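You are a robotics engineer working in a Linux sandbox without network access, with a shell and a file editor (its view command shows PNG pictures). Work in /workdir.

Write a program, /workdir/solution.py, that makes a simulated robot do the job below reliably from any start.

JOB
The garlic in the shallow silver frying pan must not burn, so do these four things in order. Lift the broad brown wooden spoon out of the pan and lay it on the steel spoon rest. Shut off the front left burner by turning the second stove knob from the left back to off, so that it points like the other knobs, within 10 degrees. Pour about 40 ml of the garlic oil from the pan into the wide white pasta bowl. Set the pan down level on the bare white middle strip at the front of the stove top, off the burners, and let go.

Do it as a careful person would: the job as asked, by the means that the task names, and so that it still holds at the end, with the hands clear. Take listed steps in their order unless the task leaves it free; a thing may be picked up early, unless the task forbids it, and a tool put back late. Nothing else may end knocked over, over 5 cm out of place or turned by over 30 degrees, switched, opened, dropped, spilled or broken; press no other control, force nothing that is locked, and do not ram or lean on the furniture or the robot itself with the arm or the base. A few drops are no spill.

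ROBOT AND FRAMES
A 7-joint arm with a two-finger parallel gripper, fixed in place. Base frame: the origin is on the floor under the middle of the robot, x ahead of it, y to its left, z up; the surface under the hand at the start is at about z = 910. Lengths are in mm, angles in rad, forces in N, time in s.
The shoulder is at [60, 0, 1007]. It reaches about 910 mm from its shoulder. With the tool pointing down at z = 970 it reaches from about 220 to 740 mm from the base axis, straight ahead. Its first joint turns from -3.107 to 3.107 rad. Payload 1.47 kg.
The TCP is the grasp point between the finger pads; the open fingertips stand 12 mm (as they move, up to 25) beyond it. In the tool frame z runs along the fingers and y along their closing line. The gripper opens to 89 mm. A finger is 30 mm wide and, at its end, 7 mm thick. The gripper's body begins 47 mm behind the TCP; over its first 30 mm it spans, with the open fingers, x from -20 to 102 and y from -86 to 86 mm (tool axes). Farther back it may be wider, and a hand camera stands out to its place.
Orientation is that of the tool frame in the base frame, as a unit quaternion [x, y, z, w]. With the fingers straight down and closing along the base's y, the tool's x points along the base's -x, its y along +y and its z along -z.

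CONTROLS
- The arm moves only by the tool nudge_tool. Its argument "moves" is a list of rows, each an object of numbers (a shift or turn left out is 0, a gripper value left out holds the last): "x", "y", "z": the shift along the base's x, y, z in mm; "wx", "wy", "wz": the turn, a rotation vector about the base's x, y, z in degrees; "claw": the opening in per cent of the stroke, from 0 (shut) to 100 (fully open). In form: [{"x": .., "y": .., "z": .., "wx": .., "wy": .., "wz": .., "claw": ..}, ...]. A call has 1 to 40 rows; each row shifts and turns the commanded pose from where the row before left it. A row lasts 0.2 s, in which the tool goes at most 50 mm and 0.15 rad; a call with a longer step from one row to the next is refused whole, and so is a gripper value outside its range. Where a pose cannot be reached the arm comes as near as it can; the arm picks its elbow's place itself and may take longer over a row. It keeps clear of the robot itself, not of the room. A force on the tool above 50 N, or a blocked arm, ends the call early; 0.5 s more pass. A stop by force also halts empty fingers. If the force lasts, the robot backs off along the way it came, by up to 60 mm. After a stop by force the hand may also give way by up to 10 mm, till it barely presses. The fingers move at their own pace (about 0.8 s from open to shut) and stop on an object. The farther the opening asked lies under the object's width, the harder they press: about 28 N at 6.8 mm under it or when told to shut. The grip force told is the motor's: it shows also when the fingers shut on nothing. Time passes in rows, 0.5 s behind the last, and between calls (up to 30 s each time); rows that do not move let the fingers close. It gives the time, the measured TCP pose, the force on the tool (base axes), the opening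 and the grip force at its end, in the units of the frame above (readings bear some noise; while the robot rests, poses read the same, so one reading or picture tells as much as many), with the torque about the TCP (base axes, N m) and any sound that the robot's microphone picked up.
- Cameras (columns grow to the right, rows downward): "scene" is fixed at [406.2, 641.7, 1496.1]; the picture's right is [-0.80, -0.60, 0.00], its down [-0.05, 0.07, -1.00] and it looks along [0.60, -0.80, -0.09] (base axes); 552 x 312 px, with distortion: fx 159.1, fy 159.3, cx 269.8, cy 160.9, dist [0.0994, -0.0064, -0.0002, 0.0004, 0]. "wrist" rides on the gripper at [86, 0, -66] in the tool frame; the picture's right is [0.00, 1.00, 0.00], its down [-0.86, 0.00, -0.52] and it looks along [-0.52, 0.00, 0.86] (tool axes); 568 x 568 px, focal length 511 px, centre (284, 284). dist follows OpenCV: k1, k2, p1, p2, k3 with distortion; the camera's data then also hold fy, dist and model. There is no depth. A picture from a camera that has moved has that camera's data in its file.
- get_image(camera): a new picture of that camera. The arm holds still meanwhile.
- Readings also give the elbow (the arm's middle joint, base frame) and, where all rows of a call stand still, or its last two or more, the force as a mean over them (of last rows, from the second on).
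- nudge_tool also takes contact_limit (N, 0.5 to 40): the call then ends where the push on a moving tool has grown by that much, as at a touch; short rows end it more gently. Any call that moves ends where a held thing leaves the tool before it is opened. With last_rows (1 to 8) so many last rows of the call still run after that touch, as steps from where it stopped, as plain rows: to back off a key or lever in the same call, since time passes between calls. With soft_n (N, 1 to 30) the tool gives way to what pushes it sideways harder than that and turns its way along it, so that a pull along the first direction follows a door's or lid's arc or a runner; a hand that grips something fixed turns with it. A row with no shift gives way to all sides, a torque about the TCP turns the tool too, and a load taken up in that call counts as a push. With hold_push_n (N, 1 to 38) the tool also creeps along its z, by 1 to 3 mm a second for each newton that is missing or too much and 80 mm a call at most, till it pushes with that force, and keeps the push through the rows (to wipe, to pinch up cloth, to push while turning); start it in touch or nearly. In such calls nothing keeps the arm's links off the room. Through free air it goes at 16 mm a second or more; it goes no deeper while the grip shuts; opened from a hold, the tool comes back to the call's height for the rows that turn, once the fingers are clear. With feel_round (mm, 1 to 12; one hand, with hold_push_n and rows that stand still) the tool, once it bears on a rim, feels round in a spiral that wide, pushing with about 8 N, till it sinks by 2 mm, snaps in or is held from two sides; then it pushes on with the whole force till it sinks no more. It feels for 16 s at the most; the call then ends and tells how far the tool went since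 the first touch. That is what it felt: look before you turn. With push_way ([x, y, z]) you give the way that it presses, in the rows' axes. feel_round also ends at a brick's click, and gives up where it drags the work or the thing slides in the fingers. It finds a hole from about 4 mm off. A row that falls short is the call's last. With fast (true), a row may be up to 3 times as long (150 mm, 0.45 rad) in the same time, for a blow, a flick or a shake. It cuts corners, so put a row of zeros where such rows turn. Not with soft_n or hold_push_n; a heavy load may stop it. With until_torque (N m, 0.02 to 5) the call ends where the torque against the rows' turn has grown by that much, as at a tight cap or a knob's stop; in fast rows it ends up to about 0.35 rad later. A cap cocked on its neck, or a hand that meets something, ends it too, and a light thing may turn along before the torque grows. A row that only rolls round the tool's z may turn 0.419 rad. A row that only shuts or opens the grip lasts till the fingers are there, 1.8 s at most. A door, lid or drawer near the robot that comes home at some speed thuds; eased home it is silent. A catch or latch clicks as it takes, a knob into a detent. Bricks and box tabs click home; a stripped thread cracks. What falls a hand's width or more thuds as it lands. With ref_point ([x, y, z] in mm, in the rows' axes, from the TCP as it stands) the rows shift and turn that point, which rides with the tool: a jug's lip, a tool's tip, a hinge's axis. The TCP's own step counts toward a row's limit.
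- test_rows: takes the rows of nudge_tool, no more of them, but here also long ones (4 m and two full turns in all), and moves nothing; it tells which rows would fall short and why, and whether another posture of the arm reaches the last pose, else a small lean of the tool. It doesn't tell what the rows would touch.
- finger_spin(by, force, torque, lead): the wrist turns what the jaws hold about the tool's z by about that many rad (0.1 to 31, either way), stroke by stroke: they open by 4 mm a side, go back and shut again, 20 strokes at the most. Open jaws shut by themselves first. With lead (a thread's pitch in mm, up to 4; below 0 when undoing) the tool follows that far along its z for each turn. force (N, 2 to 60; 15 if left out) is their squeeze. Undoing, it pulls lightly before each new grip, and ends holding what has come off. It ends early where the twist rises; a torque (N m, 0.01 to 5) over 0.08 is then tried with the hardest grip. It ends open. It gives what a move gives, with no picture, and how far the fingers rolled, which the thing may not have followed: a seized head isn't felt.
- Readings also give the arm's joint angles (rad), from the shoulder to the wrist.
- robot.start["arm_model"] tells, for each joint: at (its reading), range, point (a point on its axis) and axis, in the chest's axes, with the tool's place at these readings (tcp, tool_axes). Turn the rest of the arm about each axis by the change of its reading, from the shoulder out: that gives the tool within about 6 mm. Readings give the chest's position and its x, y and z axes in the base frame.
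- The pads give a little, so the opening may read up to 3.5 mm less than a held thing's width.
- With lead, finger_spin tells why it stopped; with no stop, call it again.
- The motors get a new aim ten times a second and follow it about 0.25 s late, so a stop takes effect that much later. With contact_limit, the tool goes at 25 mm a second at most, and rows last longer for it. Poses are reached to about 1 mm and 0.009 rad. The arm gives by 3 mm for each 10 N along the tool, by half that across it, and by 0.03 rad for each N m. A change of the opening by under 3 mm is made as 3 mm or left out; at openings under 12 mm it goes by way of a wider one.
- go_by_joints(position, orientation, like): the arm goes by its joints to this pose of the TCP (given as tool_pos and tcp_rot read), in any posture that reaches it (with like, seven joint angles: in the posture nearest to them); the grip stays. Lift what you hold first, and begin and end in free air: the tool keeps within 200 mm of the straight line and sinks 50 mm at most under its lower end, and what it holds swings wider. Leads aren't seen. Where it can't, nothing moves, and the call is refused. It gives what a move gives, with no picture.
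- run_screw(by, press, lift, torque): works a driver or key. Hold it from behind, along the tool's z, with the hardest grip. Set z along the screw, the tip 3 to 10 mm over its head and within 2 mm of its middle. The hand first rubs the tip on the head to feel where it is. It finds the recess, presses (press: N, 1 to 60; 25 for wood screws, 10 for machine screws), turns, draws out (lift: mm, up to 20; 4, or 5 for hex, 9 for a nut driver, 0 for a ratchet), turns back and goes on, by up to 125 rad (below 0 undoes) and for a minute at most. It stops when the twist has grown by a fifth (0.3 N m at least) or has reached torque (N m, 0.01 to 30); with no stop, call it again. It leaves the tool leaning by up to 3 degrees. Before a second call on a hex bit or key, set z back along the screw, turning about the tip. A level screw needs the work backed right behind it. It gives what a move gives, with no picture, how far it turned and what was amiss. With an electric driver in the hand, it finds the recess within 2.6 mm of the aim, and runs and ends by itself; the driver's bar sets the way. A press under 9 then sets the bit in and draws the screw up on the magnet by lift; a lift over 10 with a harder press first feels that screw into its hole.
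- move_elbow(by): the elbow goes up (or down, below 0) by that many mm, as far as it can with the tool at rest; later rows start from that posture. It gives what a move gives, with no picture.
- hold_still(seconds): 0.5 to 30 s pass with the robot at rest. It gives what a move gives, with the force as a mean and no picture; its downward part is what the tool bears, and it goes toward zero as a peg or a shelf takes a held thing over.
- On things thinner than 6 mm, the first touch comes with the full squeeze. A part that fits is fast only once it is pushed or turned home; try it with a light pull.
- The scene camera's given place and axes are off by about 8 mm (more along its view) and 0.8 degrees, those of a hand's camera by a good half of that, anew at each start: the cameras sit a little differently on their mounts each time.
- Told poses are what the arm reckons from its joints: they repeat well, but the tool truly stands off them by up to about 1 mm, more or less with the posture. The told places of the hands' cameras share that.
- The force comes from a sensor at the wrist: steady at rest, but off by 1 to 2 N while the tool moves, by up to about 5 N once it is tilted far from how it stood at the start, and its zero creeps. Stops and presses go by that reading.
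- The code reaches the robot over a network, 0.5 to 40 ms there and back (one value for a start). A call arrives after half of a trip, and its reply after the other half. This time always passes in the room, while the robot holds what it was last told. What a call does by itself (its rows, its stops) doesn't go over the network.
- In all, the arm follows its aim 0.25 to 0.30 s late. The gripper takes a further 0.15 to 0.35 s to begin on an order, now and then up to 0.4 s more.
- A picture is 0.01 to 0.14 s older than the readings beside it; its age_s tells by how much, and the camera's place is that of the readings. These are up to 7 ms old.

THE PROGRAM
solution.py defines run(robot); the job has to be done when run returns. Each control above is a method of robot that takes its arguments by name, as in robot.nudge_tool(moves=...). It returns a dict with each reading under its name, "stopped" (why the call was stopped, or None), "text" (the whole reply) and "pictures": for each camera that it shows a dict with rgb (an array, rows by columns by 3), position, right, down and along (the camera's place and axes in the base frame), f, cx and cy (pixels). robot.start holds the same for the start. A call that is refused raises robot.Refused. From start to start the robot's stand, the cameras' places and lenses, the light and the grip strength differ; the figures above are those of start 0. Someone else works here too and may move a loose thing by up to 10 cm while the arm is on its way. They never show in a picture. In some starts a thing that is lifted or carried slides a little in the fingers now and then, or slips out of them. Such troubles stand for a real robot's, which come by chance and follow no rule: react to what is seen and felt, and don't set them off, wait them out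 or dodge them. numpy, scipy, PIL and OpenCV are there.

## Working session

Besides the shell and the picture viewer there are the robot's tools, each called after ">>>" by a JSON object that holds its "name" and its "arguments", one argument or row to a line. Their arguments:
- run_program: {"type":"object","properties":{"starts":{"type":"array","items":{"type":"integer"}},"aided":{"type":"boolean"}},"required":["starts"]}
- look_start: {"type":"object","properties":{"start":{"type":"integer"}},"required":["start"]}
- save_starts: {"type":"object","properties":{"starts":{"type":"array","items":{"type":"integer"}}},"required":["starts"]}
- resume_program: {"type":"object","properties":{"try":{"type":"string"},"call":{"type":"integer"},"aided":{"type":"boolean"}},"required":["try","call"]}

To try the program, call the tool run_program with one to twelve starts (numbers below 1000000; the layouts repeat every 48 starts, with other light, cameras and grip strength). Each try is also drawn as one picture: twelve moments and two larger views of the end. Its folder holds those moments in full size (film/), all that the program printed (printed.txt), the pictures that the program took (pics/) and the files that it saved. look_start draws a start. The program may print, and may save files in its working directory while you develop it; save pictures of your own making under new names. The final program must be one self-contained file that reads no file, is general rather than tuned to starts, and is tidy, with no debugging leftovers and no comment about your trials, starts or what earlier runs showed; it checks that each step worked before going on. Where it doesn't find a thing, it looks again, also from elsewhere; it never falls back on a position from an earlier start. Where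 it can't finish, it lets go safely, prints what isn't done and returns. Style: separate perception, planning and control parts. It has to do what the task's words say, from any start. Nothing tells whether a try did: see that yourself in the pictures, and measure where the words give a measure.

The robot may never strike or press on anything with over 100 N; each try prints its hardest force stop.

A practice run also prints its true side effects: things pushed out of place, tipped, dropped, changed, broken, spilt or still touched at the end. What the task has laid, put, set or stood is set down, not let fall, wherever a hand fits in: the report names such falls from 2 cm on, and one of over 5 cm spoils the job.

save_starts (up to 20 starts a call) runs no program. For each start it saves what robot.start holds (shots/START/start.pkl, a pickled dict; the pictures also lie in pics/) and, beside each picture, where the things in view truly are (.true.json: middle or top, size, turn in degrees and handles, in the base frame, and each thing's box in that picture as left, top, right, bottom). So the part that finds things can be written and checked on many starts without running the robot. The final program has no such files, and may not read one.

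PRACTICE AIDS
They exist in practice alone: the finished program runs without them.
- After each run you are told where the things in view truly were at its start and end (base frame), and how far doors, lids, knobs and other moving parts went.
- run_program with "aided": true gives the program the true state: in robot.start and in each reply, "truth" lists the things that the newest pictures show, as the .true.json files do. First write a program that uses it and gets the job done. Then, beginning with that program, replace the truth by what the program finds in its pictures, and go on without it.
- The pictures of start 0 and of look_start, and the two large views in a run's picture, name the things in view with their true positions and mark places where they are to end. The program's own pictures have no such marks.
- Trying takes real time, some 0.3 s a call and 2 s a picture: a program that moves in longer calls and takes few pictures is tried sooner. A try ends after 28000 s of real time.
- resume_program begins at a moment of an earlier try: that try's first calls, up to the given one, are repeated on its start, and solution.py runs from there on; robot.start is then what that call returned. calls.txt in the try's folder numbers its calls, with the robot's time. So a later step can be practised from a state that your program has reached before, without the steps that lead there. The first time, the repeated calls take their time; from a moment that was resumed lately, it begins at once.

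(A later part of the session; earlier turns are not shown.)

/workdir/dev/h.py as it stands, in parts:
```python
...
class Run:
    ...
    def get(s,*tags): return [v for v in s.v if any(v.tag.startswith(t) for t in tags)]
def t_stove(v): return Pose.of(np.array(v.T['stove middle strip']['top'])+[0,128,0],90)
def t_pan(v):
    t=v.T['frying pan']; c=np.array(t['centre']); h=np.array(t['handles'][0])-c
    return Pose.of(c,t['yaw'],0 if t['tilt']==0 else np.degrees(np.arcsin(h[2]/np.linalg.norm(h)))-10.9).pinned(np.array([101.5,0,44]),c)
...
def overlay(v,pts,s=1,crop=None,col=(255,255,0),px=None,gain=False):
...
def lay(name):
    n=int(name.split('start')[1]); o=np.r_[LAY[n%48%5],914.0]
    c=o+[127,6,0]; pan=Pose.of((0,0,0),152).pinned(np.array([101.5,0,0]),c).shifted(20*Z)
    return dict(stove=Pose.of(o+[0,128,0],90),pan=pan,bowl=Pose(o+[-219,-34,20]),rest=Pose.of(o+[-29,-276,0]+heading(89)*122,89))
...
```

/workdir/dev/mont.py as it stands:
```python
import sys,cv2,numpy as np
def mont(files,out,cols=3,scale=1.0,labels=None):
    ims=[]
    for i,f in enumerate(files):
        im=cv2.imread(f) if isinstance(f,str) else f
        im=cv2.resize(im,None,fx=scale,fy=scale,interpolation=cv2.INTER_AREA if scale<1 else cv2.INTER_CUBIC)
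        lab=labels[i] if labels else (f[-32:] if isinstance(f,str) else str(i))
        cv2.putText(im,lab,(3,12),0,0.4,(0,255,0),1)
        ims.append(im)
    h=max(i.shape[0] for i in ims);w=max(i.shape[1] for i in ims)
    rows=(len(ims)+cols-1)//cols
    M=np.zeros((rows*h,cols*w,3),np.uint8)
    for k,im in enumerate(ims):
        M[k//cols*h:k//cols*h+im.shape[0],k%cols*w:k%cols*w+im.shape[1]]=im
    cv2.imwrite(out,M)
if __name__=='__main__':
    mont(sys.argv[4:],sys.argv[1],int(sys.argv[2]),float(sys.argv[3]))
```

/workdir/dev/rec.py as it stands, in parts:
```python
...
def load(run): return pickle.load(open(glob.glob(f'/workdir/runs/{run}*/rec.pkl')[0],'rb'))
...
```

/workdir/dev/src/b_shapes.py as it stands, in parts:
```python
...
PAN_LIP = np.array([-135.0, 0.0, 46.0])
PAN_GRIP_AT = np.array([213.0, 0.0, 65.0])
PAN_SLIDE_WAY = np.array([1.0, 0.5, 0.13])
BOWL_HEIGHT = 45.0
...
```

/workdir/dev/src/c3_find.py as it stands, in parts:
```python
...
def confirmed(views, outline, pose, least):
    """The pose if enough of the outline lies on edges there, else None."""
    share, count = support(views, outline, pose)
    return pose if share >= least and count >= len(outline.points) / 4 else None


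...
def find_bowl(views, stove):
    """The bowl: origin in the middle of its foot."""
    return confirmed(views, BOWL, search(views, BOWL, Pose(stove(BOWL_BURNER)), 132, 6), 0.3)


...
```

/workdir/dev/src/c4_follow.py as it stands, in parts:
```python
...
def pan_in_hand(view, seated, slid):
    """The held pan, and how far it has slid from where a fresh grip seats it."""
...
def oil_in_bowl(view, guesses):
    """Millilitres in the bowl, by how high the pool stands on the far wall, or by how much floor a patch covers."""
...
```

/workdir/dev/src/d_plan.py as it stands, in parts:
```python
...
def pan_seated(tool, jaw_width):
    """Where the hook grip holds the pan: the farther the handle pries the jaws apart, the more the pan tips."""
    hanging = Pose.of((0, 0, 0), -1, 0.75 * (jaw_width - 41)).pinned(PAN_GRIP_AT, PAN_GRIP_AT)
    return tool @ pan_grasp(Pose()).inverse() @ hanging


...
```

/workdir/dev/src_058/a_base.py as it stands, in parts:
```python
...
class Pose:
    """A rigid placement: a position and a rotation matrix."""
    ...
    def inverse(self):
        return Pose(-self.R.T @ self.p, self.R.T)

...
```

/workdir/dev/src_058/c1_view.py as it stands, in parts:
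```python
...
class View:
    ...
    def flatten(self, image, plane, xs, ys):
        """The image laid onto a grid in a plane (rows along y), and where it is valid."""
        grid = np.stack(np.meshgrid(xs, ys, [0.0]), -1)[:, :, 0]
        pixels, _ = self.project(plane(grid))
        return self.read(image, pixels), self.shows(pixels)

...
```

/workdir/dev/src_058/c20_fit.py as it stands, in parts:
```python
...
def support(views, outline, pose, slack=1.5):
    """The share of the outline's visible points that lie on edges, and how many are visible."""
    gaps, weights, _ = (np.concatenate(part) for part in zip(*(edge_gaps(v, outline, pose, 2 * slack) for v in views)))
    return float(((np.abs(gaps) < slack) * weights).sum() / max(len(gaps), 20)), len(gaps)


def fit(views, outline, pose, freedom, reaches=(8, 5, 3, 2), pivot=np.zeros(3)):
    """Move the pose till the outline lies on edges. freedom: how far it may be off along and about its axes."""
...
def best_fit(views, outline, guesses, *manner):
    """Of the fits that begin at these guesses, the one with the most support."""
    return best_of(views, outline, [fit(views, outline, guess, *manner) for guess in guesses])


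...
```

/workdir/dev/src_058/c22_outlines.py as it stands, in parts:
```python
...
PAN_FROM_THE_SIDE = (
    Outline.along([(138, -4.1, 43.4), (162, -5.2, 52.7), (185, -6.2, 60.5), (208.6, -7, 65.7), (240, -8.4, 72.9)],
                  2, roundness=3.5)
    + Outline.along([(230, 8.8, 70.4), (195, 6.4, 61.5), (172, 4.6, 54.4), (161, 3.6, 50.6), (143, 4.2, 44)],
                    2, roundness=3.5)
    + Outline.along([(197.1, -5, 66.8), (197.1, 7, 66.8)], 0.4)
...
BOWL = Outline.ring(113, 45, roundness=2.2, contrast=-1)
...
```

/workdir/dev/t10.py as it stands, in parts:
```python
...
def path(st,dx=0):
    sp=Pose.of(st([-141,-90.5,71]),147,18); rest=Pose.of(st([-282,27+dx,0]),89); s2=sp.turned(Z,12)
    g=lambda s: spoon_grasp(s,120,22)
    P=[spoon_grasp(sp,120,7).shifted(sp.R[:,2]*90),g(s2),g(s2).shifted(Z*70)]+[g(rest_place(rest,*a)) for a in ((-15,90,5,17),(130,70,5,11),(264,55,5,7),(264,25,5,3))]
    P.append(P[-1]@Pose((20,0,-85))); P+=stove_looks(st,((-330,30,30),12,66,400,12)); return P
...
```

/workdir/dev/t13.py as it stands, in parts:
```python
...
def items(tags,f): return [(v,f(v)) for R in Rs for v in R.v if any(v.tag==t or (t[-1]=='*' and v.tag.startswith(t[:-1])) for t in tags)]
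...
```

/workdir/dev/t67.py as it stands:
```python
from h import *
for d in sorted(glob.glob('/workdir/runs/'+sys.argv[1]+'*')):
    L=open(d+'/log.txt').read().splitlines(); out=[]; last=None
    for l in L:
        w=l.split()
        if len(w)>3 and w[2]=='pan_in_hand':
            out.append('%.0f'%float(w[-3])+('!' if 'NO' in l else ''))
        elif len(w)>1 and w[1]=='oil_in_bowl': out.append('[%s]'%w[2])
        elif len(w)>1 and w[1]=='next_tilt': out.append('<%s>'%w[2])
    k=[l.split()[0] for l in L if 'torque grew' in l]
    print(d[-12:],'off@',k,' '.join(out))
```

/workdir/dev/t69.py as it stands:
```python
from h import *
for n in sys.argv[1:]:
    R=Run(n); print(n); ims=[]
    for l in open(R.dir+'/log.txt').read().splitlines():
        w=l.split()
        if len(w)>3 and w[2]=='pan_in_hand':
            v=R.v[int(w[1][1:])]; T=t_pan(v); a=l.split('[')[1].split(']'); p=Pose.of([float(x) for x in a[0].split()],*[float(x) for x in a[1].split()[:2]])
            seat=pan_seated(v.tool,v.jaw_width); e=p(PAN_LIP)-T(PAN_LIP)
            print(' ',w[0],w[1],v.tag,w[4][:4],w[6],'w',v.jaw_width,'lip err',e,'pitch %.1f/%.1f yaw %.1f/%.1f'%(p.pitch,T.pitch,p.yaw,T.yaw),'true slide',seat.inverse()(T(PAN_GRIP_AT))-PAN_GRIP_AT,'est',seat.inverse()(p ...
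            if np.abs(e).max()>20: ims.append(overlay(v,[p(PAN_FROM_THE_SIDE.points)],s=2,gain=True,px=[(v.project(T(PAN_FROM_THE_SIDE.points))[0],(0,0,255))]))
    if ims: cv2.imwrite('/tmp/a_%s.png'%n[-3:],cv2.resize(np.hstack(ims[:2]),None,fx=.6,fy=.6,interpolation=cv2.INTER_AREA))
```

>>> {"name": "run_program", "arguments": {
  "starts": [111,121,114],
  "aided": true
}}

```text
start 111: the program ran to its end; ended at 241 s after 164 calls; force stops 0; side effects: none; picture: runs/064_start111/film.png
truly, at the start (base frame, mm): wooden spoon middle [369.0, -452.0, 985.0], turned 147.0 degrees; spoon rest middle [252.0, -711.0, 930.0], turned -91.0 degrees; front left burner knob middle [485.0, -303.0, 838.0], turned to 90.0 degrees (shut 0.0, open 165.0); frying pan middle [408.0, -429.0, 978.0], turned 152.0 degrees; pasta bowl middle [62.0, -469.0, 956.0], turned 180.0 degrees; stove middle strip top [281.0, -435.0, 914.0], turned 180.0 degrees; burner grate middle [62.0, -473.0, 922.0], turned 180.0 degrees; back right burner knob middle [-19.0, -303.0, 838.0], turned to 0.0 degrees (shut 0.0, open 165.0); front right burner knob middle [81.0, -303.0, 838.0], turned to 0.0 degrees (shut 0.0, open 165.0); stock pot lid middle [62.0, -699.0, 1094.0], turned -90.0 degrees
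truly, at the end (base frame, mm): wooden spoon middle [240.0, -706.0, 944.0], turned 94.0 degrees; spoon rest middle [252.0, -711.0, 930.0], turned -91.0 degrees; front left burner knob middle [485.0, -303.0, 838.0], turned to -0.0 degrees (shut 0.0, open 165.0); frying pan middle [229.0, -327.0, 958.0], turned 122.0 degrees; pasta bowl middle [62.0, -469.0, 956.0], turned 180.0 degrees; stove middle strip top [281.0, -435.0, 914.0], turned 180.0 degrees; oven knob middle [283.0, -303.0, 838.0], turned to 0.0 degrees (shut 0.0, open 265.0)
truly, parts that move: front left burner knob turns from 0 (shut) to 165 (open) degrees: 90 at the start, -0 to 92.1 on the way, -0 at the end; back right burner knob turns from 0 (shut) to 165 (open) degrees: 0 at the start, 0 to 0 on the way, 0 at the end; front right burner knob turns from 0 (shut) to 165 (open) degrees: 0 at the start, 0 to 0 on the way, 0 at the end; oven knob turns from 0 (shut) to 265 (open) degrees: 0 at the start, 0 to 0 on the way, 0 at the end; back left burner knob turns from 0 (shut) to 165 (open) degrees: 0 at the start, 0 to 0 on the way, 0 at the end; oven door turns from 0 (shut) to 88 (open) degrees: -0 at the start, -0 to -0 on the way, -0 at the end
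Done: the spoon lies on its rest
Done: the knob points 1 degrees from off
loosened at 0.3 60 [ 312. -368. 1020.] 103.5 51.5
Done: the bowl holds about 40 ml
Done: the pan stands on the strip

start 121: the program ran to its end; ended at 254 s after 176 calls; force stops 0; side effects: none; picture: runs/064_start121/film.png
truly, at the start (base frame, mm): wooden spoon middle [369.0, -552.0, 985.0], turned 147.0 degrees; spoon rest middle [252.0, -811.0, 930.0], turned -91.0 degrees; front left burner knob middle [485.0, -403.0, 838.0], turned to 90.0 degrees (shut 0.0, open 165.0); frying pan middle [408.0, -529.0, 978.0], turned 152.0 degrees; pasta bowl middle [62.0, -569.0, 956.0], turned 180.0 degrees; stove middle strip top [281.0, -535.0, 914.0], turned 180.0 degrees; oven knob middle [283.0, -403.0, 838.0], turned to 0.0 degrees (shut 0.0, open 265.0); front right burner knob middle [81.0, -403.0, 838.0], turned to 0.0 degrees (shut 0.0, open 165.0); burner grate middle [62.0, -573.0, 922.0], turned 180.0 degrees
truly, at the end (base frame, mm): wooden spoon middle [238.0, -804.0, 944.0], turned 94.0 degrees; spoon rest middle [252.0, -811.0, 930.0], turned -91.0 degrees; front left burner knob middle [485.0, -403.0, 838.0], turned to -0.0 degrees (shut 0.0, open 165.0); frying pan middle [226.0, -425.0, 958.0], turned 120.0 degrees; pasta bowl middle [62.0, -569.0, 956.0], turned 180.0 degrees; stove middle strip top [281.0, -535.0, 914.0], turned 180.0 degrees; oven knob middle [283.0, -403.0, 838.0], turned to 0.0 degrees (shut 0.0, open 265.0)
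truly, parts that move: front left burner knob turns from 0 (shut) to 165 (open) degrees: 90 at the start, -0 to 92 on the way, -0 at the end; oven knob turns from 0 (shut) to 265 (open) degrees: 0 at the start, 0 to 0 on the way, 0 at the end; front right burner knob turns from 0 (shut) to 165 (open) degrees: 0 at the start, 0 to 0 on the way, 0 at the end; hood light knob turns from 0 (shut) to 90 (open) degrees: 90 at the start, 90 to 90 on the way, 90 at the end; back left burner knob turns from 0 (shut) to 165 (open) degrees: 0 at the start, 0 to 0 on the way, 0 at the end; back right burner knob turns from 0 (shut) to 165 (open) degrees: 0 at the start, 0 to 0 on the way, 0 at the end; oven door turns from 0 (shut) to 88 (open) degrees: -0 at the start, -0 to -0 on the way, -0 at the end
Done: the spoon lies on its rest
Done: the knob points -1 degrees from off
loosened at 0.6 66 [ 312. -461. 1050.] 118.3 56.1
Done: the bowl holds about 39 ml
Done: the pan stands on the strip

start 114: the program ran to its end; ended at 287 s after 188 calls; force stops 0; side effects: none; picture: runs/064_start114/film.png
truly, at the start (base frame, mm): wooden spoon middle [469.0, -502.0, 985.0], turned 147.0 degrees; spoon rest middle [352.0, -761.0, 930.0], turned -91.0 degrees; front left burner knob middle [585.0, -353.0, 838.0], turned to 90.0 degrees (shut 0.0, open 165.0); frying pan middle [508.0, -479.0, 978.0], turned 152.0 degrees; pasta bowl middle [162.0, -519.0, 956.0], turned 180.0 degrees; stove middle strip top [381.0, -485.0, 914.0], turned 180.0 degrees
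truly, at the end (base frame, mm): wooden spoon middle [340.0, -756.0, 944.0], turned 94.0 degrees; spoon rest middle [352.0, -761.0, 930.0], turned -91.0 degrees; front left burner knob middle [585.0, -353.0, 838.0], turned to -0.0 degrees (shut 0.0, open 165.0); frying pan middle [330.0, -376.0, 958.0], turned 122.0 degrees; pasta bowl middle [162.0, -519.0, 956.0], turned 180.0 degrees; stove middle strip top [381.0, -485.0, 914.0], turned 180.0 degrees; oven knob middle [383.0, -353.0, 838.0], turned to 0.0 degrees (shut 0.0, open 265.0)
truly, parts that move: front left burner knob turns from 0 (shut) to 165 (open) degrees: 90 at the start, -0 to 91.9 on the way, -0 at the end; hood light knob turns from 0 (shut) to 90 (open) degrees: 90 at the start, 90 to 90 on the way, 90 at the end; oven knob turns from 0 (shut) to 265 (open) degrees: 0 at the start, 0 to 0 on the way, 0 at the end; back left burner knob turns from 0 (shut) to 165 (open) degrees: 0 at the start, 0 to 0 on the way, 0 at the end; front right burner knob turns from 0 (shut) to 165 (open) degrees: 0 at the start, 0 to 0 on the way, 0 at the end; oven door turns from 0 (shut) to 88 (open) degrees: -0 at the start, -0 to -0 on the way, -0 at the end; back right burner knob turns from 0 (shut) to 165 (open) degrees: 0 at the start, 0 to 0 on the way, 0 at the end
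Done: the spoon lies on its rest
Done: the knob points -2 degrees from off
loosened at 0.4 72 [ 413. -412. 1028.] 104.6 52.5
Trouble: the pan finds nothing to stand on
Done: the bowl holds about 67 ml
Trouble: the pan does not stand level between the grates
Done: the pan stands on the strip
```

```bash
cd /workdir/dev; python3 t67.py 064; python3 t69.py 064_start114 064_start111 064_start121 | cut -c1-200 | awk '/^064/{n=0} {n++; if (n<=16) print}'; grep -n "STOP\|SOUND" ../runs/064_start114/log.txt | cut -c1-150
```

```text
064_start111 off@ ['70.7'] 39 55 55 55 55 40 40 40 [0.0] <36.8> 40 40 40 40 40 40 40 [23.7] <39.4> 40 40 40 40 40 40 40 [39.8] 40 40 40
064_start114 off@ ['71.9'] 36 50! 60! 60! 60! 56! 57! [0.0] <36.8> 57! 57! 57! 57! 57! 57! 57! [67.2] 57! 57! 56! 36 36 36 36 36 41 41 41 41 41
064_start121 off@ ['82.9'] 41 56 56 56 56 36 36 37 [0.0] <36.8> 37 37 36 36 35 36 36 [24.5] <39.1> 36 36 35 34 34 35 38 [39.0] 38 38 38
064_start114
  101.1 #22 carry<lift 0.81 OK w 36.4 lip err [-3.  -5.1 -4.3] pitch -1.9/-2.6 yaw 150.1/151.0 true slide [0.3 2.7 0.3] est [0.4 3.1 0.2]
  106.9 #23 carry<lift 0.41 NO w 50.4 lip err [-15.9   7.5  16.7] pitch 10.1/11.7 yaw 150.7/151.0 true slide [-16.4   1.5  -2.5] est [4.5 0.8 0.4]
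  110.2 #24 carry<put_down 0.31 NO w 59.8 lip err [-37.7   2.   -2.5] pitch 7.0/5.2 yaw 150.8/152.0 true slide [-25.5  -4.1  -3.7] est [7.5 5.2 0.7]
  112.6 #25 carry<put_down 0.31 NO w 59.8 lip err [-37.6   3.6  -4.5] pitch 0.3/-1.4 yaw 150.8/152.0 true slide [-25.4  -3.4  -3.3] est [8.9 4.5 1.9]
  114.2 #26 carry<put_down 0.30 NO w 59.8 lip err [-36.4   2.8  -7.8] pitch -0.2/-2.2 yaw 150.9/152.0 true slide [-25.3  -4.   -3. ] est [7.5 4.5 1.4]
  122.0 #27 carry<recover 0.45 NO w 55.6 lip err [-22.9  -1.1  -0.3] pitch -3.1/-3.3 yaw 150.3/152.0 true slide [-24.3  -3.2  -2.8] est [-4.8 -1.4 -1. ]
  126.6 #28 carry<gauge 0.45 NO w 56.7 lip err [-25.7  14.1   2.1] pitch -0.2/-0.7 yaw 125.1/126.0 true slide [-25.7  -7.8  -3.8] est [ 0.5 -0.3  1. ]
  135.4 #29 carry<tip 0.38 NO w 56.7 lip err [-22.5  17.9  15. ] pitch 24.8/25.0 yaw 101.3/103.0 true slide [-30.6 -11.4  -4.2] est [-4.  -2.2 -1.6]
  137.7 #30 carry<tip 0.39 NO w 56.7 lip err [-14.1  16.   12.7] pitch 31.9/31.5 yaw 101.5/102.0 true slide [-33.7 -14.1  -5. ] est [-11.4  -5.9  -1.8]
  139.7 #31 carry<tip 0.27 NO w 56.7 lip err [-20.6  26.1  18.4] pitch 35.5/34.2 yaw 102.7/103.0 true slide [-33.5 -13.3  -5.2] est [ 1.1 -0.1  0.9]
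  146.4 #32 carry<tip 0.30 NO w 56.7 lip err [-21.8  28.3  15.8] pitch 38.3/36.4 yaw 101.8/102.0 true slide [-33.8 -14.2  -5.1] est [ 0.6  0.6 -0.4]
  149.2 #33 carry<tip 0.35 NO w 56.7 lip err [-18.   18.5  15. ] pitch 26.0/26.0 yaw 101.9/103.0 true slide [-33.5 -13.1  -4.6] est [-7.3 -5.2 -1.3]
  154.9 #34 carry<tip 0.30 NO w 56.7 lip err [-26.6  25.8  -5.9] pitch 0.2/-1.4 yaw 109.8/110.0 true slide [-33.7 -14.6  -5. ] est [-0.9  0.4 -0.8]
  158.5 #35 carry<gauge 0.41 NO w 56.7 lip err [-26.6  18.4  -7.8] pitch 1.4/-0.6 yaw 125.2/125.0 true slide [-34.  -13.6  -5.3] est [-4.5 -1.  -0.7]
  161.6 #36 carry<put_down 0.36 NO w 56.7 lip err [-24.3  25.5  -3.6] pitch -2.6/-3.7 yaw 121.5/121.0 true slide [-33.5 -16.4  -5.5] est [ 0.6 -6.1  0.1]
064_start111
  99.7 #22 carry<lift 0.85 OK w 39.1 lip err [-0.2 -0.4  2.2] pitch 2.7/2.8 yaw 151.0/151.0 true slide [ 0.4 -0.4 -0.4] est [0.6 0.  1.1]
  108.2 #23 carry<lift 0.70 OK w 55.2 lip err [-3.  -6.3  2.9] pitch 10.5/10.8 yaw 150.5/152.0 true slide [-7.3 -2.2 -1.3] est [-7.  -4.1 -0. ]
  111.3 #24 carry<put_down 0.71 OK w 55.2 lip err [-1.7 -5.1  3.7] pitch 0.1/0.6 yaw 151.1/152.0 true slide [-6.3 -3.5 -1.2] est [-7.1 -3.7 -0.3]
  113.1 #25 carry<put_down 0.71 OK w 55.2 lip err [4.1 4.2 9.4] pitch -0.4/0.5 yaw 152.9/153.0 true slide [-7.1 -1.7 -1.7] est [-8.3 -8.   2.2]
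  115.0 #26 carry<put_down 0.70 OK w 54.7 lip err [-2.7 -5.8  3.8] pitch 0.1/0.5 yaw 149.9/151.0 true slide [-6.6 -3.4 -1.4] est [-7.  -3.7 -0.2]
  150.6 #32 carry<lift 0.81 OK w 39.6 lip err [-0.2 -1.   2.4] pitch 0.7/0.9 yaw 149.7/150.0 true slide [ 0.9  0.5 -0.3] est [ 0.6 -0.3  0.8]
  153.1 #33 carry<lift 0.79 OK w 39.6 lip err [-1.2 -1.9 -1. ] pitch -1.0/-1.4 yaw 149.7/150.0 true slide [ 0.2 -0.4 -0.6] est [0.1 0.  1. ]
  156.9 #34 carry<gauge 0.87 OK w 39.6 lip err [-4.3 -4.1 -0.7] pitch 0.0/-0.2 yaw 124.6/126.0 true slide [0.  1.1 0.1] est [-0.8 -1.5  0.9]
  164.1 #35 carry<tip 0.79 OK w 39.6 lip err [-2.9  0.5 -0.5] pitch 25.8/25.5 yaw 102.3/103.0 true slide [-0.4  0.9  0.4] est [ 0.3 -0.1  1.5]
  166.3 #36 carry<tip 0.78 OK w 39.6 lip err [-3.   0.8 -1. ] pitch 32.2/31.7 yaw 101.5/102.0 true slide [-0.1 -0.  -0.3] est [0.4 0.2 0.9]
  168.4 #37 carry<tip 0.81 OK w 39.6 lip err [-4.1  0.1 -1.4] pitch 35.1/34.7 yaw 101.9/103.0 true slide [0.6 1.3 0.2] est [ 0.5 -0.   0.9]
  174.9 #38 carry<tip 0.78 OK w 39.6 lip err [-0.  -0.7  2.6] pitch 36.5/36.5 yaw 102.4/103.0 true slide [ 0.2  0.5 -0. ] est [ 1.2 -2.2  2.2]
  176.9 #39 carry<tip 0.81 OK w 39.6 lip err [-1.6  1.4 -0.6] pitch 26.8/26.3 yaw 101.6/102.0 true slide [-0.5  0.2 -0.1] est [ 0.6 -0.7  1.4]
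  182.8 #40 carry<tip 0.83 OK w 40.0 lip err [-4.7 -2.1 -2.5] pitch 0.4/-0.3 yaw 109.7/111.0 true slide [ 0.1  1.3 -0.2] est [-0.5 -1.4  1.3]
  185.6 #41 carry<gauge 0.84 OK w 40.0 lip err [-4.7 -4.8  0.8] pitch -0.6/-0.6 yaw 124.7/126.0 true slide [0.6 0.8 0.1] est [-0.6 -0.5  0.9]
064_start121
  112.4 #26 carry<lift 0.87 OK w 40.7 lip err [-0.6  0.1  1.6] pitch 3.0/3.2 yaw 150.2/150.0 true slide [ 0.9 -0.1  0.3] est [1.7 1.3 0.4]
  119.8 #27 carry<lift 0.65 OK w 56.1 lip err [-3.5 -7.6 -2.6] pitch 9.8/9.2 yaw 152.2/154.0 true slide [-4.  -1.7 -0.4] est [-4.9 -4.1  0.8]
  122.8 #28 carry<put_down 0.62 OK w 56.1 lip err [-5.1 -9.9 -0.7] pitch -1.5/-1.8 yaw 151.7/154.0 true slide [-5.  -0.3 -0.2] est [-4.9 -3.1  0.9]
  124.9 #29 carry<put_down 0.60 OK w 56.1 lip err [-5.1 -9.8 -1.8] pitch -0.5/-1.1 yaw 151.6/154.0 true slide [-4.8  0.2 -0.7] est [-4.7 -3.4  0.9]
  126.5 #30 carry<put_down 0.61 OK w 56.1 lip err [-4.6 -9.8 -2.3] pitch 0.4/-0.3 yaw 151.6/154.0 true slide [-4.6 -0.2 -0.8] est [-5.1 -4.   0.9]
  162.5 #36 carry<lift 0.86 OK w 36.1 lip err [-1.7 -2.8 -2.3] pitch -2.8/-3.3 yaw 151.4/152.0 true slide [ 0.1  1.8 -0.4] est [0.2 1.5 0.6]
  165.0 #37 carry<lift 0.83 OK w 36.1 lip err [-2.2 -3.7 -3.6] pitch -0.4/-1.1 yaw 152.1/153.0 true slide [0.1 2.7 0.2] est [0.2 1.5 0.5]
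  168.8 #38 carry<gauge 0.85 OK w 37.2 lip err [-1.2 -1.3  1.4] pitch 0.4/1.0 yaw 124.1/124.0 true slide [-1.3 -1.8  0.5] est [-1.5  0.5 -1.5]
  176.9 #39 carry<tip 0.78 OK w 37.2 lip err [-2.2  0.  -1.5] pitch 26.5/26.4 yaw 101.9/102.0 true slide [-1.2 -1.2  0.2] est [-1.4  0.4 -0.9]
  179.3 #40 carry<tip 0.81 OK w 37.2 lip err [2.6 1.  2.1] pitch 31.5/31.8 yaw 102.5/102.0 true slide [-2.2 -2.2 -0.2] est [-0.6 -2.5 -0.4]
  181.1 #41 carry<tip 0.76 OK w 36.1 lip err [2.3 1.3 1.1] pitch 33.9/34.1 yaw 101.6/101.0 true slide [-2.2 -1.9  0.1] est [-0.9 -1.5 -0.5]
  188.1 #42 carry<tip 0.81 OK w 35.6 lip err [3.4 1.2 1.9] pitch 36.2/36.5 yaw 101.8/101.0 true slide [-2.8 -1.8 -0.1] est [-1.2 -1.7 -0.7]
  190.2 #43 carry<tip 0.76 OK w 35.2 lip err [ 3.3  2.2 -0.1] pitch 26.4/26.5 yaw 102.0/101.0 true slide [-3.  -2.1 -0.1] est [-1.7 -0.5 -1.3]
  196.0 #44 carry<tip 0.82 OK w 36.1 lip err [-0.6  0.3 -1.1] pitch 0.7/0.8 yaw 109.4/109.0 true slide [-5.6 -4.7 -0.5] est [-5.1 -1.8 -2.4]
  198.9 #45 carry<gauge 0.84 OK w 36.1 lip err [1.9 1.3 0.8] pitch -0.7/-0.2 yaw 125.0/124.0 true slide [-4.7 -5.7 -0.4] est [-4.4 -1.9 -2.4]
17:46.6 STOP stopped in row 11: the force on the tool changed by as much as was ask [ 0.1 -0.6  0.6]
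21:71.9 STOP stopped in row 19: the torque grew by the amount asked; the commanded  [0.  0.8 0.3]
49:169.3 STOP stopped in row 3: the force on the tool changed by as much as was aske [ 0.6 -0.2 -5. ]
60:221.0 STOP stopped in row 3: the force on the tool changed by as much as was aske [ 0.6 -0.2 -8.8]
70:271.4 STOP stopped in row 3: the force on the tool changed by as much as was aske [  0.3  -0.1 -10. ]
```

```bash
cd /workdir/dev; cat > t70.py <<'E'
from h import *
for n,a,b in (('064_start114',100,135),('064_start111',100,125)):
    C=pickle.load(open(glob.glob('/workdir/runs/'+n)[0]+'/calls.pkl','rb')); print(n)
    for c in C:
        if a<c[0]<b: print('%.1f'%c[0],c[1],np.array(c[3]),np.round(c[4],2).tolist(),c[5],'#',c[6])
E
python3 t70.py
```

```text
064_start114
101.1 [ 411.1 -416.6 1014.1] [  0.   -0.4 -10.5] [0.96, 1.61, 0.03] 36.4 # 22
102.3 [ 412.9 -412.6 1027.5] [  0.   -0.5 -10.1] [0.92, 1.59, -0.01] 36.4 # 23
103.5 [ 412.7 -412.4 1028.7] [-0.5  0.1 -4. ] [0.04, 0.13, 0.02] 64.8 # 23
104.6 [ 413.  -412.5 1028.1] [-0.1 -0.1 -3.9] [0.08, 0.09, 0.06] 52.5 # 23
106.9 [ 413.  -403.6 1063.8] [-0.2  0.1 -8.3] [0.79, 1.33, -0.03] 50.4 # 23
110.2 [ 411.5 -413.5 1030. ] [-0.1  0.1 -2.5] [0.91, 1.46, 0.11] 59.8 # 24
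112.6 [ 412.  -417.2 1014. ] [ 0.2 -0.3 -3.9] [1.05, 1.88, 0.0] 59.8 # 25
114.2 [ 410.4 -417.7 1004.7] [-0.1 -0.2 -4. ] [1.05, 1.9, 0.05] 59.8 # 26
116.0 [ 412.3 -417.2  992.7] [-1.3  0.5 -1. ] [0.91, 1.46, 0.14] 58.4 # 27
122.0 [ 466.4 -418.3 1039.4] [-0.1 -0.1 -3.9] [1.06, 1.86, 0.05] 55.6 # 27
126.6 [ 328.6 -330.6 1051.8] [ 0.1 -0.3 -4. ] [1.74, 1.25, 0.0] 56.7 # 28
133.7 [ 103.7 -219.3 1182.1] [  0.4  -0.5 -10.2] [1.83, 0.45, -0.05] 56.7 # 29
064_start111
101.0 [ 310.6 -367.8 1019.5] [-1.3 -1.3 -9.4] [1.22, 1.72, -0.08] 39.1 # 23
102.1 [ 311.5 -367.8 1020.6] [-1.8 -0.6 -2.6] [0.27, 0.06, 0.05] 53.6 # 23
103.5 [ 311.8 -367.9 1019.7] [ 0.3 -1.7 -3.1] [0.29, 0.04, 0.07] 51.5 # 23
106.4 [ 311.1 -357.7 1068. ] [-0.8 -1.1 -9. ] [1.15, 1.62, 0.04] 55.2 # 23
108.2 [ 312.3 -358.2 1064.7] [-0.9 -1.  -8.9] [1.13, 1.57, 0.08] 55.2 # 23
111.3 [ 303.1 -365.  1030.6] [-0.8 -0.9 -8.9] [1.2, 1.69, 0.06] 55.2 # 24
113.1 [ 303.3 -368.8 1017. ] [-0.9 -1.  -9.2] [1.11, 1.71, 0.09] 55.2 # 25
115.0 [ 300.9 -371.9 1004.7] [-0.8 -1.2 -8.6] [1.2, 1.61, 0.03] 54.7 # 26
116.3 [ 303.3 -370.7  998.4] [-0.7 -0.8 -7.9] [1.15, 1.51, 0.14] 54.1 # 27
117.6 [ 303.6 -371.  1001.9] [-1.5 -1.3  3.9] [0.28, 0.08, 0.08] 58.4 # 27
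118.9 [ 303.2 -370.9 1000.2] [ 0.8 -1.6  3.4] [0.26, 0.04, 0.06] 61.6 # 27
119.9 [ 303.1 -371.1  999.4] [ 0.3 -1.8  3. ] [0.26, 0.03, 0.07] 66.5 # 27
123.7 [ 311.  -373.8 1004. ] [-0.9 -1.1  1. ] [0.18, -0.04, 0.08] 66.5 # 27
```

```bash
cd /workdir/dev; cat > t71.py <<'E'
from h import *
R=Run('064_start114'); ims=[]
for i in (22,23,25,28,32,35):
    v=R.v[i]; t=v.T['frying pan']; print(i,t['tilt'],t['yaw'],t['centre'],t['handles'])
    ims.append(cv2.resize(overlay(v,[],gain=True),(420,420)))
cv2.imwrite('/tmp/a.png',np.vstack([np.hstack(ims[:3]),np.hstack(ims[3:])]))
E
python3 t71.py
```

```text
22 4 151.0 [506.0, -480.0, 998.0] [[374.0, -408.0, 1020.0]]
23 11 151.0 [516.0, -470.0, 1014.0] [[395.0, -401.0, 1072.0]]
25 2 152.0 [533.0, -486.0, 992.0] [[401.0, -416.0, 1017.0]]
28 1 126.0 [411.0, -443.0, 1028.0] [[323.0, -322.0, 1055.0]]
32 36 102.0 [140.0, -355.0, 1117.0] [[118.0, -255.0, 1228.0]]
35 1 125.0 [418.0, -448.0, 1026.0] [[332.0, -326.0, 1053.0]]
```

View /tmp/a.png

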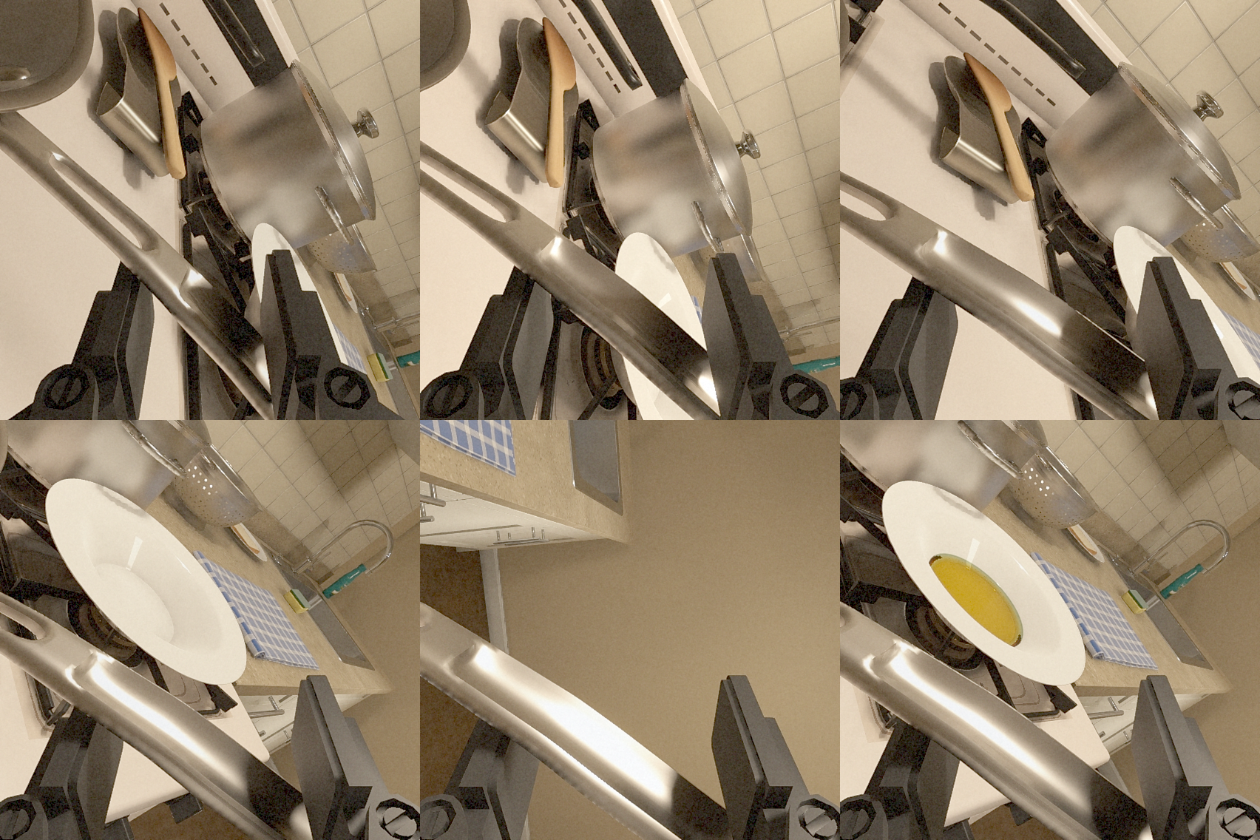

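```bash
cd /workdir/dev; cat > t72.py <<'E'
from h import *
ims=[]
for n in ('064_start114','063_start114'):
    R=Run(n); B=lay(n)['bowl']
    for v in R.v:
        if v.tag.startswith('carry<gauge'):
            b=find_bowl([v],t_stove(v)); 
            if b is None: continue
            ml=oil_in_bowl(v,(b,B)); bf=best_fit([v],BOWL,(b,B),(6,6,6,1,1,0),(10,6,4,3,2,2),Z*BOWL_HEIGHT)
            print(n,v.r['t'],'%.1f'%ml,b.p,bf.p,bf.lean,v.T['pasta bowl'])
            if ml>5:
                xs=np.arange(-75,75,.5); im,_=v.flatten(v.rgb,Pose(bf.p+Z*11),xs,xs); im=im[...,::-1].copy(); cv2.putText(im,'%s %.0f'%(n[:3],ml),(5,15),0,.5,(0,0,255),1); ims.append(im)
cv2.imwrite('/tmp/a.png',np.hstack(ims))
E
python3 t72.py | cut -c1-260
```

```text
064_start114 126.6 0.0 [ 157.9 -521.8  934. ] [ 160.5 -519.7  935.1] 0.6011426055599994 {'name': 'pasta bowl', 'centre': [162.0, -519.0, 956.0], 'size': [230.0, 226.0, 45.0], 'yaw': 180.0, 'tilt': 0, 'foot_top_z': [934.0, 979.0]}
064_start114 158.5 67.2 [ 158.3 -521.4  934. ] [ 160.4 -519.5  935. ] 0.6109956310286743 {'name': 'pasta bowl', 'centre': [162.0, -519.0, 956.0], 'size': [230.0, 226.0, 45.0], 'yaw': 180.0, 'tilt': 0, 'foot_top_z': [934.0, 979.0]}
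063_start114 108.6 0.0 [ 155.7 -521.4  934. ] [ 159.9 -519.1  935.6] 0.5285342215112877 {'name': 'pasta bowl', 'centre': [162.0, -519.0, 956.0], 'size': [230.0, 226.0, 45.0], 'yaw': 180.0, 'tilt': 0, 'foot_top_z': [934.0, 979.0]}
063_start114 138.1 27.0 [ 156.3 -521.6  934. ] [ 159.5 -519.4  935.2] 0.5621554213025125 {'name': 'pasta bowl', 'centre': [162.0, -519.0, 956.0], 'size': [230.0, 226.0, 45.0], 'yaw': 180.0, 'tilt': 0, 'foot_top_z': [934.0, 979.0]}
063_start114 167.6 32.4 [ 155.7 -521.8  934. ] [ 160.1 -519.3  935.6] 0.6232020518854277 {'name': 'pasta bowl', 'centre': [162.0, -519.0, 956.0], 'size': [230.0, 226.0, 45.0], 'yaw': 180.0, 'tilt': 0, 'foot_top_z': [934.0, 979.0]}
063_start114 196.7 39.0 [ 156.1 -521.3  934. ] [ 159.1 -519.7  934.9] 0.505427842318952 {'name': 'pasta bowl', 'centre': [162.0, -519.0, 956.0], 'size': [230.0, 226.0, 45.0], 'yaw': 180.0, 'tilt': 0, 'foot_top_z': [934.0, 979.0]}
```

View /tmp/a.png

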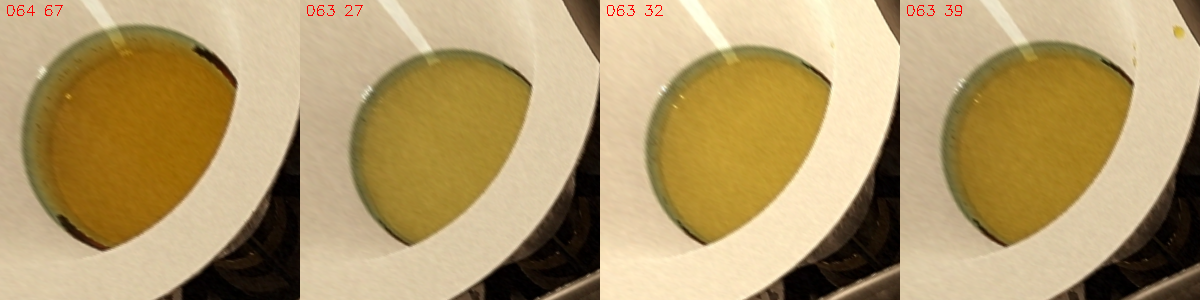

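```bash
cd /workdir/dev; cat > t70.py <<'E'
from h import *
for n,a,b in (('064_start114',126,160),('063_start114',108,135)):
    R=Run(n); C=pickle.load(open(R.dir+'/calls.pkl','rb')); print(n)
    for c in C:
        if a<c[0]<b:
            tool=Pose(c[1],c[2]); p=pan_seated(tool,c[5]); v=R.v[min(c[6],len(R.v)-1)]
            print('%.1f'%c[0],c[1],np.array(c[3]),np.round(c[4],2).tolist(),c[5],'seated pitch %.1f lean %.1f'%(p.pitch,p.lean),'#',c[6],v.r['t'],v.T['frying pan']['tilt'],v.T['frying pan'].get('foot_top_z'))
E
python3 t70.py; ls ../runs/064_start114/film
```

```text
064_start114
126.6 [ 328.6 -330.6 1051.8] [ 0.1 -0.3 -4. ] [1.74, 1.25, 0.0] 56.7 seated pitch 0.6 lean 0.6 # 28 126.6 1 [979.0, 1078.0]
133.7 [ 103.7 -219.3 1182.1] [  0.4  -0.5 -10.2] [1.83, 0.45, -0.05] 56.7 seated pitch 22.3 lean 22.3 # 29 135.4 24 [959.0, 1233.0]
135.4 [ 104.  -218.4 1180.2] [  0.2  -0.8 -10. ] [1.8, 0.45, -0.1] 56.7 seated pitch 25.9 lean 25.9 # 29 135.4 24 [959.0, 1233.0]
137.7 [ 107.8 -238.3 1201.4] [ 0.5 -0.6 -9.9] [1.63, 0.42, -0.09] 56.7 seated pitch 32.0 lean 32.0 # 30 137.7 31 [944.0, 1261.0]
139.7 [ 110.  -249.6 1218.6] [-0.3 -0.4 -9.7] [1.4, 0.47, -0.06] 56.7 seated pitch 35.1 lean 35.1 # 31 139.7 34 [946.0, 1281.0]
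141.4 [ 111.5 -255.9 1225.7] [  0.2  -0.2 -10. ] [1.37, 0.43, -0.04] 56.7 seated pitch 37.2 lean 37.2 # 32 146.4 36 [944.0, 1290.0]
142.4 [ 111.6 -256.  1225.8] [ 0.4 -0.3 -9.7] [1.34, 0.42, -0.06] 56.7 seated pitch 37.1 lean 37.1 # 32 146.4 36 [944.0, 1290.0]
143.4 [ 111.6 -256.  1225.8] [ 0.2 -0.3 -9.8] [1.33, 0.41, -0.03] 56.7 seated pitch 37.1 lean 37.1 # 32 146.4 36 [944.0, 1290.0]
144.4 [ 111.6 -256.  1225.8] [ 0.4 -0.3 -9.8] [1.33, 0.42, -0.05] 56.7 seated pitch 37.1 lean 37.1 # 32 146.4 36 [944.0, 1290.0]
145.4 [ 111.6 -256.  1225.8] [ 0.4 -0.2 -9.7] [1.33, 0.41, -0.04] 56.7 seated pitch 37.1 lean 37.1 # 32 146.4 36 [944.0, 1290.0]
146.4 [ 111.6 -256.  1225.8] [ 0.4 -0.2 -9.8] [1.32, 0.42, -0.03] 56.7 seated pitch 37.1 lean 37.1 # 32 146.4 36 [944.0, 1290.0]
149.2 [ 104.1 -218.8 1179.9] [ 0.5 -0.4 -9.7] [1.61, 0.48, -0.07] 56.7 seated pitch 26.7 lean 26.7 # 33 149.2 25 [951.0, 1232.0]
154.9 [ 331.2 -277.9 1085. ] [ 0.2 -0.3 -9.7] [1.92, 0.82, -0.02] 56.7 seated pitch -0.4 lean 0.5 # 34 154.9 2 [1010.0, 1114.0]
158.5 [ 327.8 -330.9 1051.1] [ 0.2 -0.3 -9.3] [1.67, 1.24, -0.02] 56.7 seated pitch -0.0 lean 0.4 # 35 158.5 1 [977.0, 1076.0]
063_start114
108.6 [ 325.2 -327.3 1050.6] [ 0.3 -0.3 -9.9] [1.59, 1.07, -0.1] 42.3 seated pitch -1.2 lean 1.8 # 24 108.6 2 [977.0, 1082.0]
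116.5 [ 102.1 -214.1 1182.5] [  0.3  -0.4 -10. ] [1.62, 0.29, -0.06] 42.0 seated pitch 24.4 lean 24.4 # 25 116.5 25 [973.0, 1251.0]
119.0 [ 101.8 -234.2 1203.7] [  0.2  -0.1 -10.3] [1.41, 0.32, -0.01] 42.0 seated pitch 31.5 lean 31.5 # 26 119.0 32 [958.0, 1285.0]
120.8 [ 105.  -245.5 1221.2] [  0.5  -0.3 -10.2] [1.43, 0.3, -0.11] 41.6 seated pitch 34.8 lean 34.8 # 27 120.8 35 [961.0, 1307.0]
122.4 [ 107.3 -252.2 1229.1] [  0.2  -0.4 -10.1] [1.32, 0.27, -0.05] 41.6 seated pitch 36.3 lean 36.3 # 28 127.5 36 [963.0, 1317.0]
123.4 [ 107.  -252.3 1229.1] [  0.1  -0.5 -10.2] [1.31, 0.29, -0.06] 41.6 seated pitch 36.3 lean 36.3 # 28 127.5 36 [963.0, 1317.0]
124.4 [ 107.  -252.3 1229.1] [  0.2  -0.5 -10. ] [1.32, 0.26, -0.06] 41.6 seated pitch 36.3 lean 36.3 # 28 127.5 36 [963.0, 1317.0]
125.5 [ 107.  -252.3 1229.1] [  0.2  -0.4 -10. ] [1.32, 0.27, -0.05] 41.6 seated pitch 36.3 lean 36.3 # 28 127.5 36 [963.0, 1317.0]
126.5 [ 107.  -252.3 1229.1] [  0.3  -0.4 -10.2] [1.29, 0.29, -0.05] 41.6 seated pitch 36.2 lean 36.2 # 28 127.5 36 [963.0, 1317.0]
127.5 [ 107.  -252.3 1229.1] [  0.2  -0.5 -10.1] [1.3, 0.29, -0.06] 41.6 seated pitch 36.2 lean 36.2 # 28 127.5 36 [963.0, 1317.0]
129.5 [  98.5 -214.  1182.7] [ 0.2 -0.4 -9.9] [1.54, 0.3, -0.05] 41.3 seated pitch 26.3 lean 26.3 # 29 129.5 26 [963.0, 1255.0]
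00_0s.png
01_22s.png
02_39s.png
03_58s.png
04_78s.png
05_95s.png
06_122s.png
07_149s.png
08_177s.png
09_209s.png
10_247s.png
11_287s.png
```

```bash
cd /workdir/dev; cat > t73.py <<'E'
from h import *
from multiprocessing import Pool
def old(view,seated,state):
    pan,s=pan_in_hand(view,seated,state or 0.0); return pan,s
def make(sides,alongs,pen,OUT=None):
    def new(view,seated,state):
        O=OUT or PAN_FROM_THE_SIDE
        slid=np.zeros(3) if state is None else state
        def slide(pose): return seated.inverse()(pose(PAN_GRIP_AT))-PAN_GRIP_AT
        fits=[fit([view],O,seated@Pose(slid+more*PAN_SLIDE_WAY+side*Y),(3,3,2,1,1.5,1),(14,9,6,4,3,2),PAN_GRIP_AT) for more in alongs for side in sides]
        pan=max(fits,key=lambda p:support([view],O,p)[0]-pen*np.linalg.norm(slide(p)-slid))
        if confirmed([view],O,pan,0.45) is None: return seated@Pose(slid),slid
        return pan,slide(pan)
    return new
def make2(sides,alongs,pen):
    def new(view,seated,state):
        O=PAN_FROM_THE_SIDE; slid=state or 0.0
        def slide(pose): return seated.inverse()(pose(PAN_GRIP_AT))[0]-PAN_GRIP_AT[0]
        fits=[fit([view],O,seated@Pose((slid+more)*PAN_SLIDE_WAY+side*Y),(3,3,2,1,1.5,1),(14,9,6,4,3,2),PAN_GRIP_AT) for more in alongs for side in sides]
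        pan=max(fits,key=lambda p:support([view],O,p)[0]-pen*abs(slide(p)-slid))
        if confirmed([view],O,pan,0.45) is None: return seated@Pose(slid*PAN_SLIDE_WAY),slid
        return pan,slide(pan)
    return new
M=dict(old=old,v=make((-6,0,6),range(-16,9,4),0.01),s=make2((-6,0,6),range(-16,9,4),0.01),s2=make2((-7,0,7),range(-24,9,4),0.007))
def job(d):
    R=Run(os.path.basename(d)); out={k:[] for k in M}; st={}
    for i,v in enumerate(R.v):
        if v.tag.startswith(('lift','pick_up')) : st={}
        if v.tag.startswith('carry') and v.jaw_width>28.5 and v.T['frying pan']['centre'][2]>950 and v.r['t']>80:
            T=t_pan(v); seated=pan_seated(v.tool,v.jaw_width)
            for k,m in M.items():
                p,st[k]=m(v,seated,st.get(k)); out[k].append(np.r_[np.linalg.norm(p(PAN_GRIP_AT)-T(PAN_GRIP_AT)),np.linalg.norm(p(PAN_LIP)-T(PAN_LIP)),abs(p.pitch-T.pitch),support([v],PAN_FROM_THE_SIDE,p)[0]<0.45])
    return d[-12:],{k:np.array(o) for k,o in out.items()}
D=[d for p in ('051','058','061','063','064') for d in sorted(glob.glob('/workdir/runs/'+p+'*'))]
cv2.setNumThreads(1)
with Pool(4) as P: res=P.map(job,D)
for n,o in res:
    if max(x[:,1].max() for x in o.values())>16 or any(x[:,3].any() for x in o.values()): print(n,' | '.join('%s %s lost %d'%(k,x[:,:3].max(0),x[:,3].sum()) for k,x in o.items()))
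for k in M:
    a=np.vstack([o[k] for n,o in res if n!='064_start114']); print(k,np.round(a.mean(0),2).tolist(),np.percentile(a,98,axis=0))
E
nproc; time OMP_NUM_THREADS=1 python3 t73.py
```

```text
2
051_start105 old [13.8 18.9  2.1] lost 7 | v [11.3 23.8  2.7] lost 3 | s [11.4 17.8  1.2] lost 1 | s2 [10.7 22.3  1.8] lost 1
058_start112 old [ 6.9 19.9  1.5] lost 0 | v [ 4.  18.1  1.5] lost 0 | s [ 3.7 13.4  1.3] lost 0 | s2 [ 6.9 19.9  1.5] lost 0
058_start117 old [11.  15.5  1.6] lost 1 | v [ 7.6 12.   0.9] lost 0 | s [ 5.6 15.5  0.9] lost 0 | s2 [ 5.6 15.5  0.9] lost 0
058_start118 old [ 9.1 41.6  1.7] lost 1 | v [ 9.  50.9  1.7] lost 0 | s [11.5 40.   2. ] lost 1 | s2 [11.9 39.8  2.2] lost 1
058_start119 old [16.2 84.6  2.7] lost 1 | v [12.5 89.7  3.1] lost 1 | s [16.9 84.   3. ] lost 1 | s2 [13.6 87.   2. ] lost 1
061_start121 old [ 4.6 24.   2.3] lost 0 | v [7.7 9.4 0.8] lost 0 | s [ 4.1 24.6  1.9] lost 0 | s2 [ 4.6 23.7  2.2] lost 0
061_start122 old [ 6.3 16.6  0.9] lost 0 | v [4.1 8.1 0.7] lost 0 | s [3.8 8.4 0.8] lost 0 | s2 [ 6.3 16.6  0.9] lost 0
061_start125 old [10.  16.5  1.4] lost 0 | v [ 3.3 11.   1.5] lost 0 | s [ 3.1 11.1  1.4] lost 0 | s2 [7.  9.5 0.9] lost 0
063_start111 old [ 7.9 19.7  1.6] lost 0 | v [ 7.8 16.   0.9] lost 0 | s [ 7.9 19.7  1.6] lost 0 | s2 [ 7.9 19.7  1.6] lost 0
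063_start114 old [ 4.7 17.3  1.5] lost 0 | v [3.8 8.1 1.1] lost 0 | s [ 4.7 17.3  1.5] lost 0 | s2 [ 4.7 18.9  1.6] lost 0
063_start115 old [14.6 47.9  1.2] lost 1 | v [ 9.4 55.4  2.2] lost 1 | s [12.8 51.9  1.8] lost 0 | s2 [16.8 46.4  1.9] lost 1
063_start121 old [ 5.4 20.2  1.9] lost 0 | v [ 5.2 21.2  1.8] lost 0 | s [ 5.9 18.9  1.7] lost 0 | s2 [ 5.4 21.4  2. ] lost 0
064_start111 old [ 6.9 10.7  0.9] lost 0 | v [ 8.7 17.2  1. ] lost 0 | s [ 6.9 10.7  0.9] lost 0 | s2 [ 6.9 10.7  0.9] lost 0
064_start114 old [38.2 38.6  2.3] lost 16 | v [ 9.5 18.   2.3] lost 0 | s [ 6.9 16.9  2. ] lost 0 | s2 [ 5.6 16.8  1.9] lost 4
old [2.32, 5.88, 0.49, 0.02] [10.1 18.   1.4  0. ]
v [2.52, 5.73, 0.47, 0.01] [ 8.7 19.6  1.6  0. ]
s [2.04, 5.79, 0.48, 0.0] [ 6.4 18.5  1.4  0. ]
s2 [2.1, 5.93, 0.48, 0.01] [ 7.3 20.5  1.5  0. ]
real	3m3.570s
user	5m52.280s
sys	0m3.431s
```

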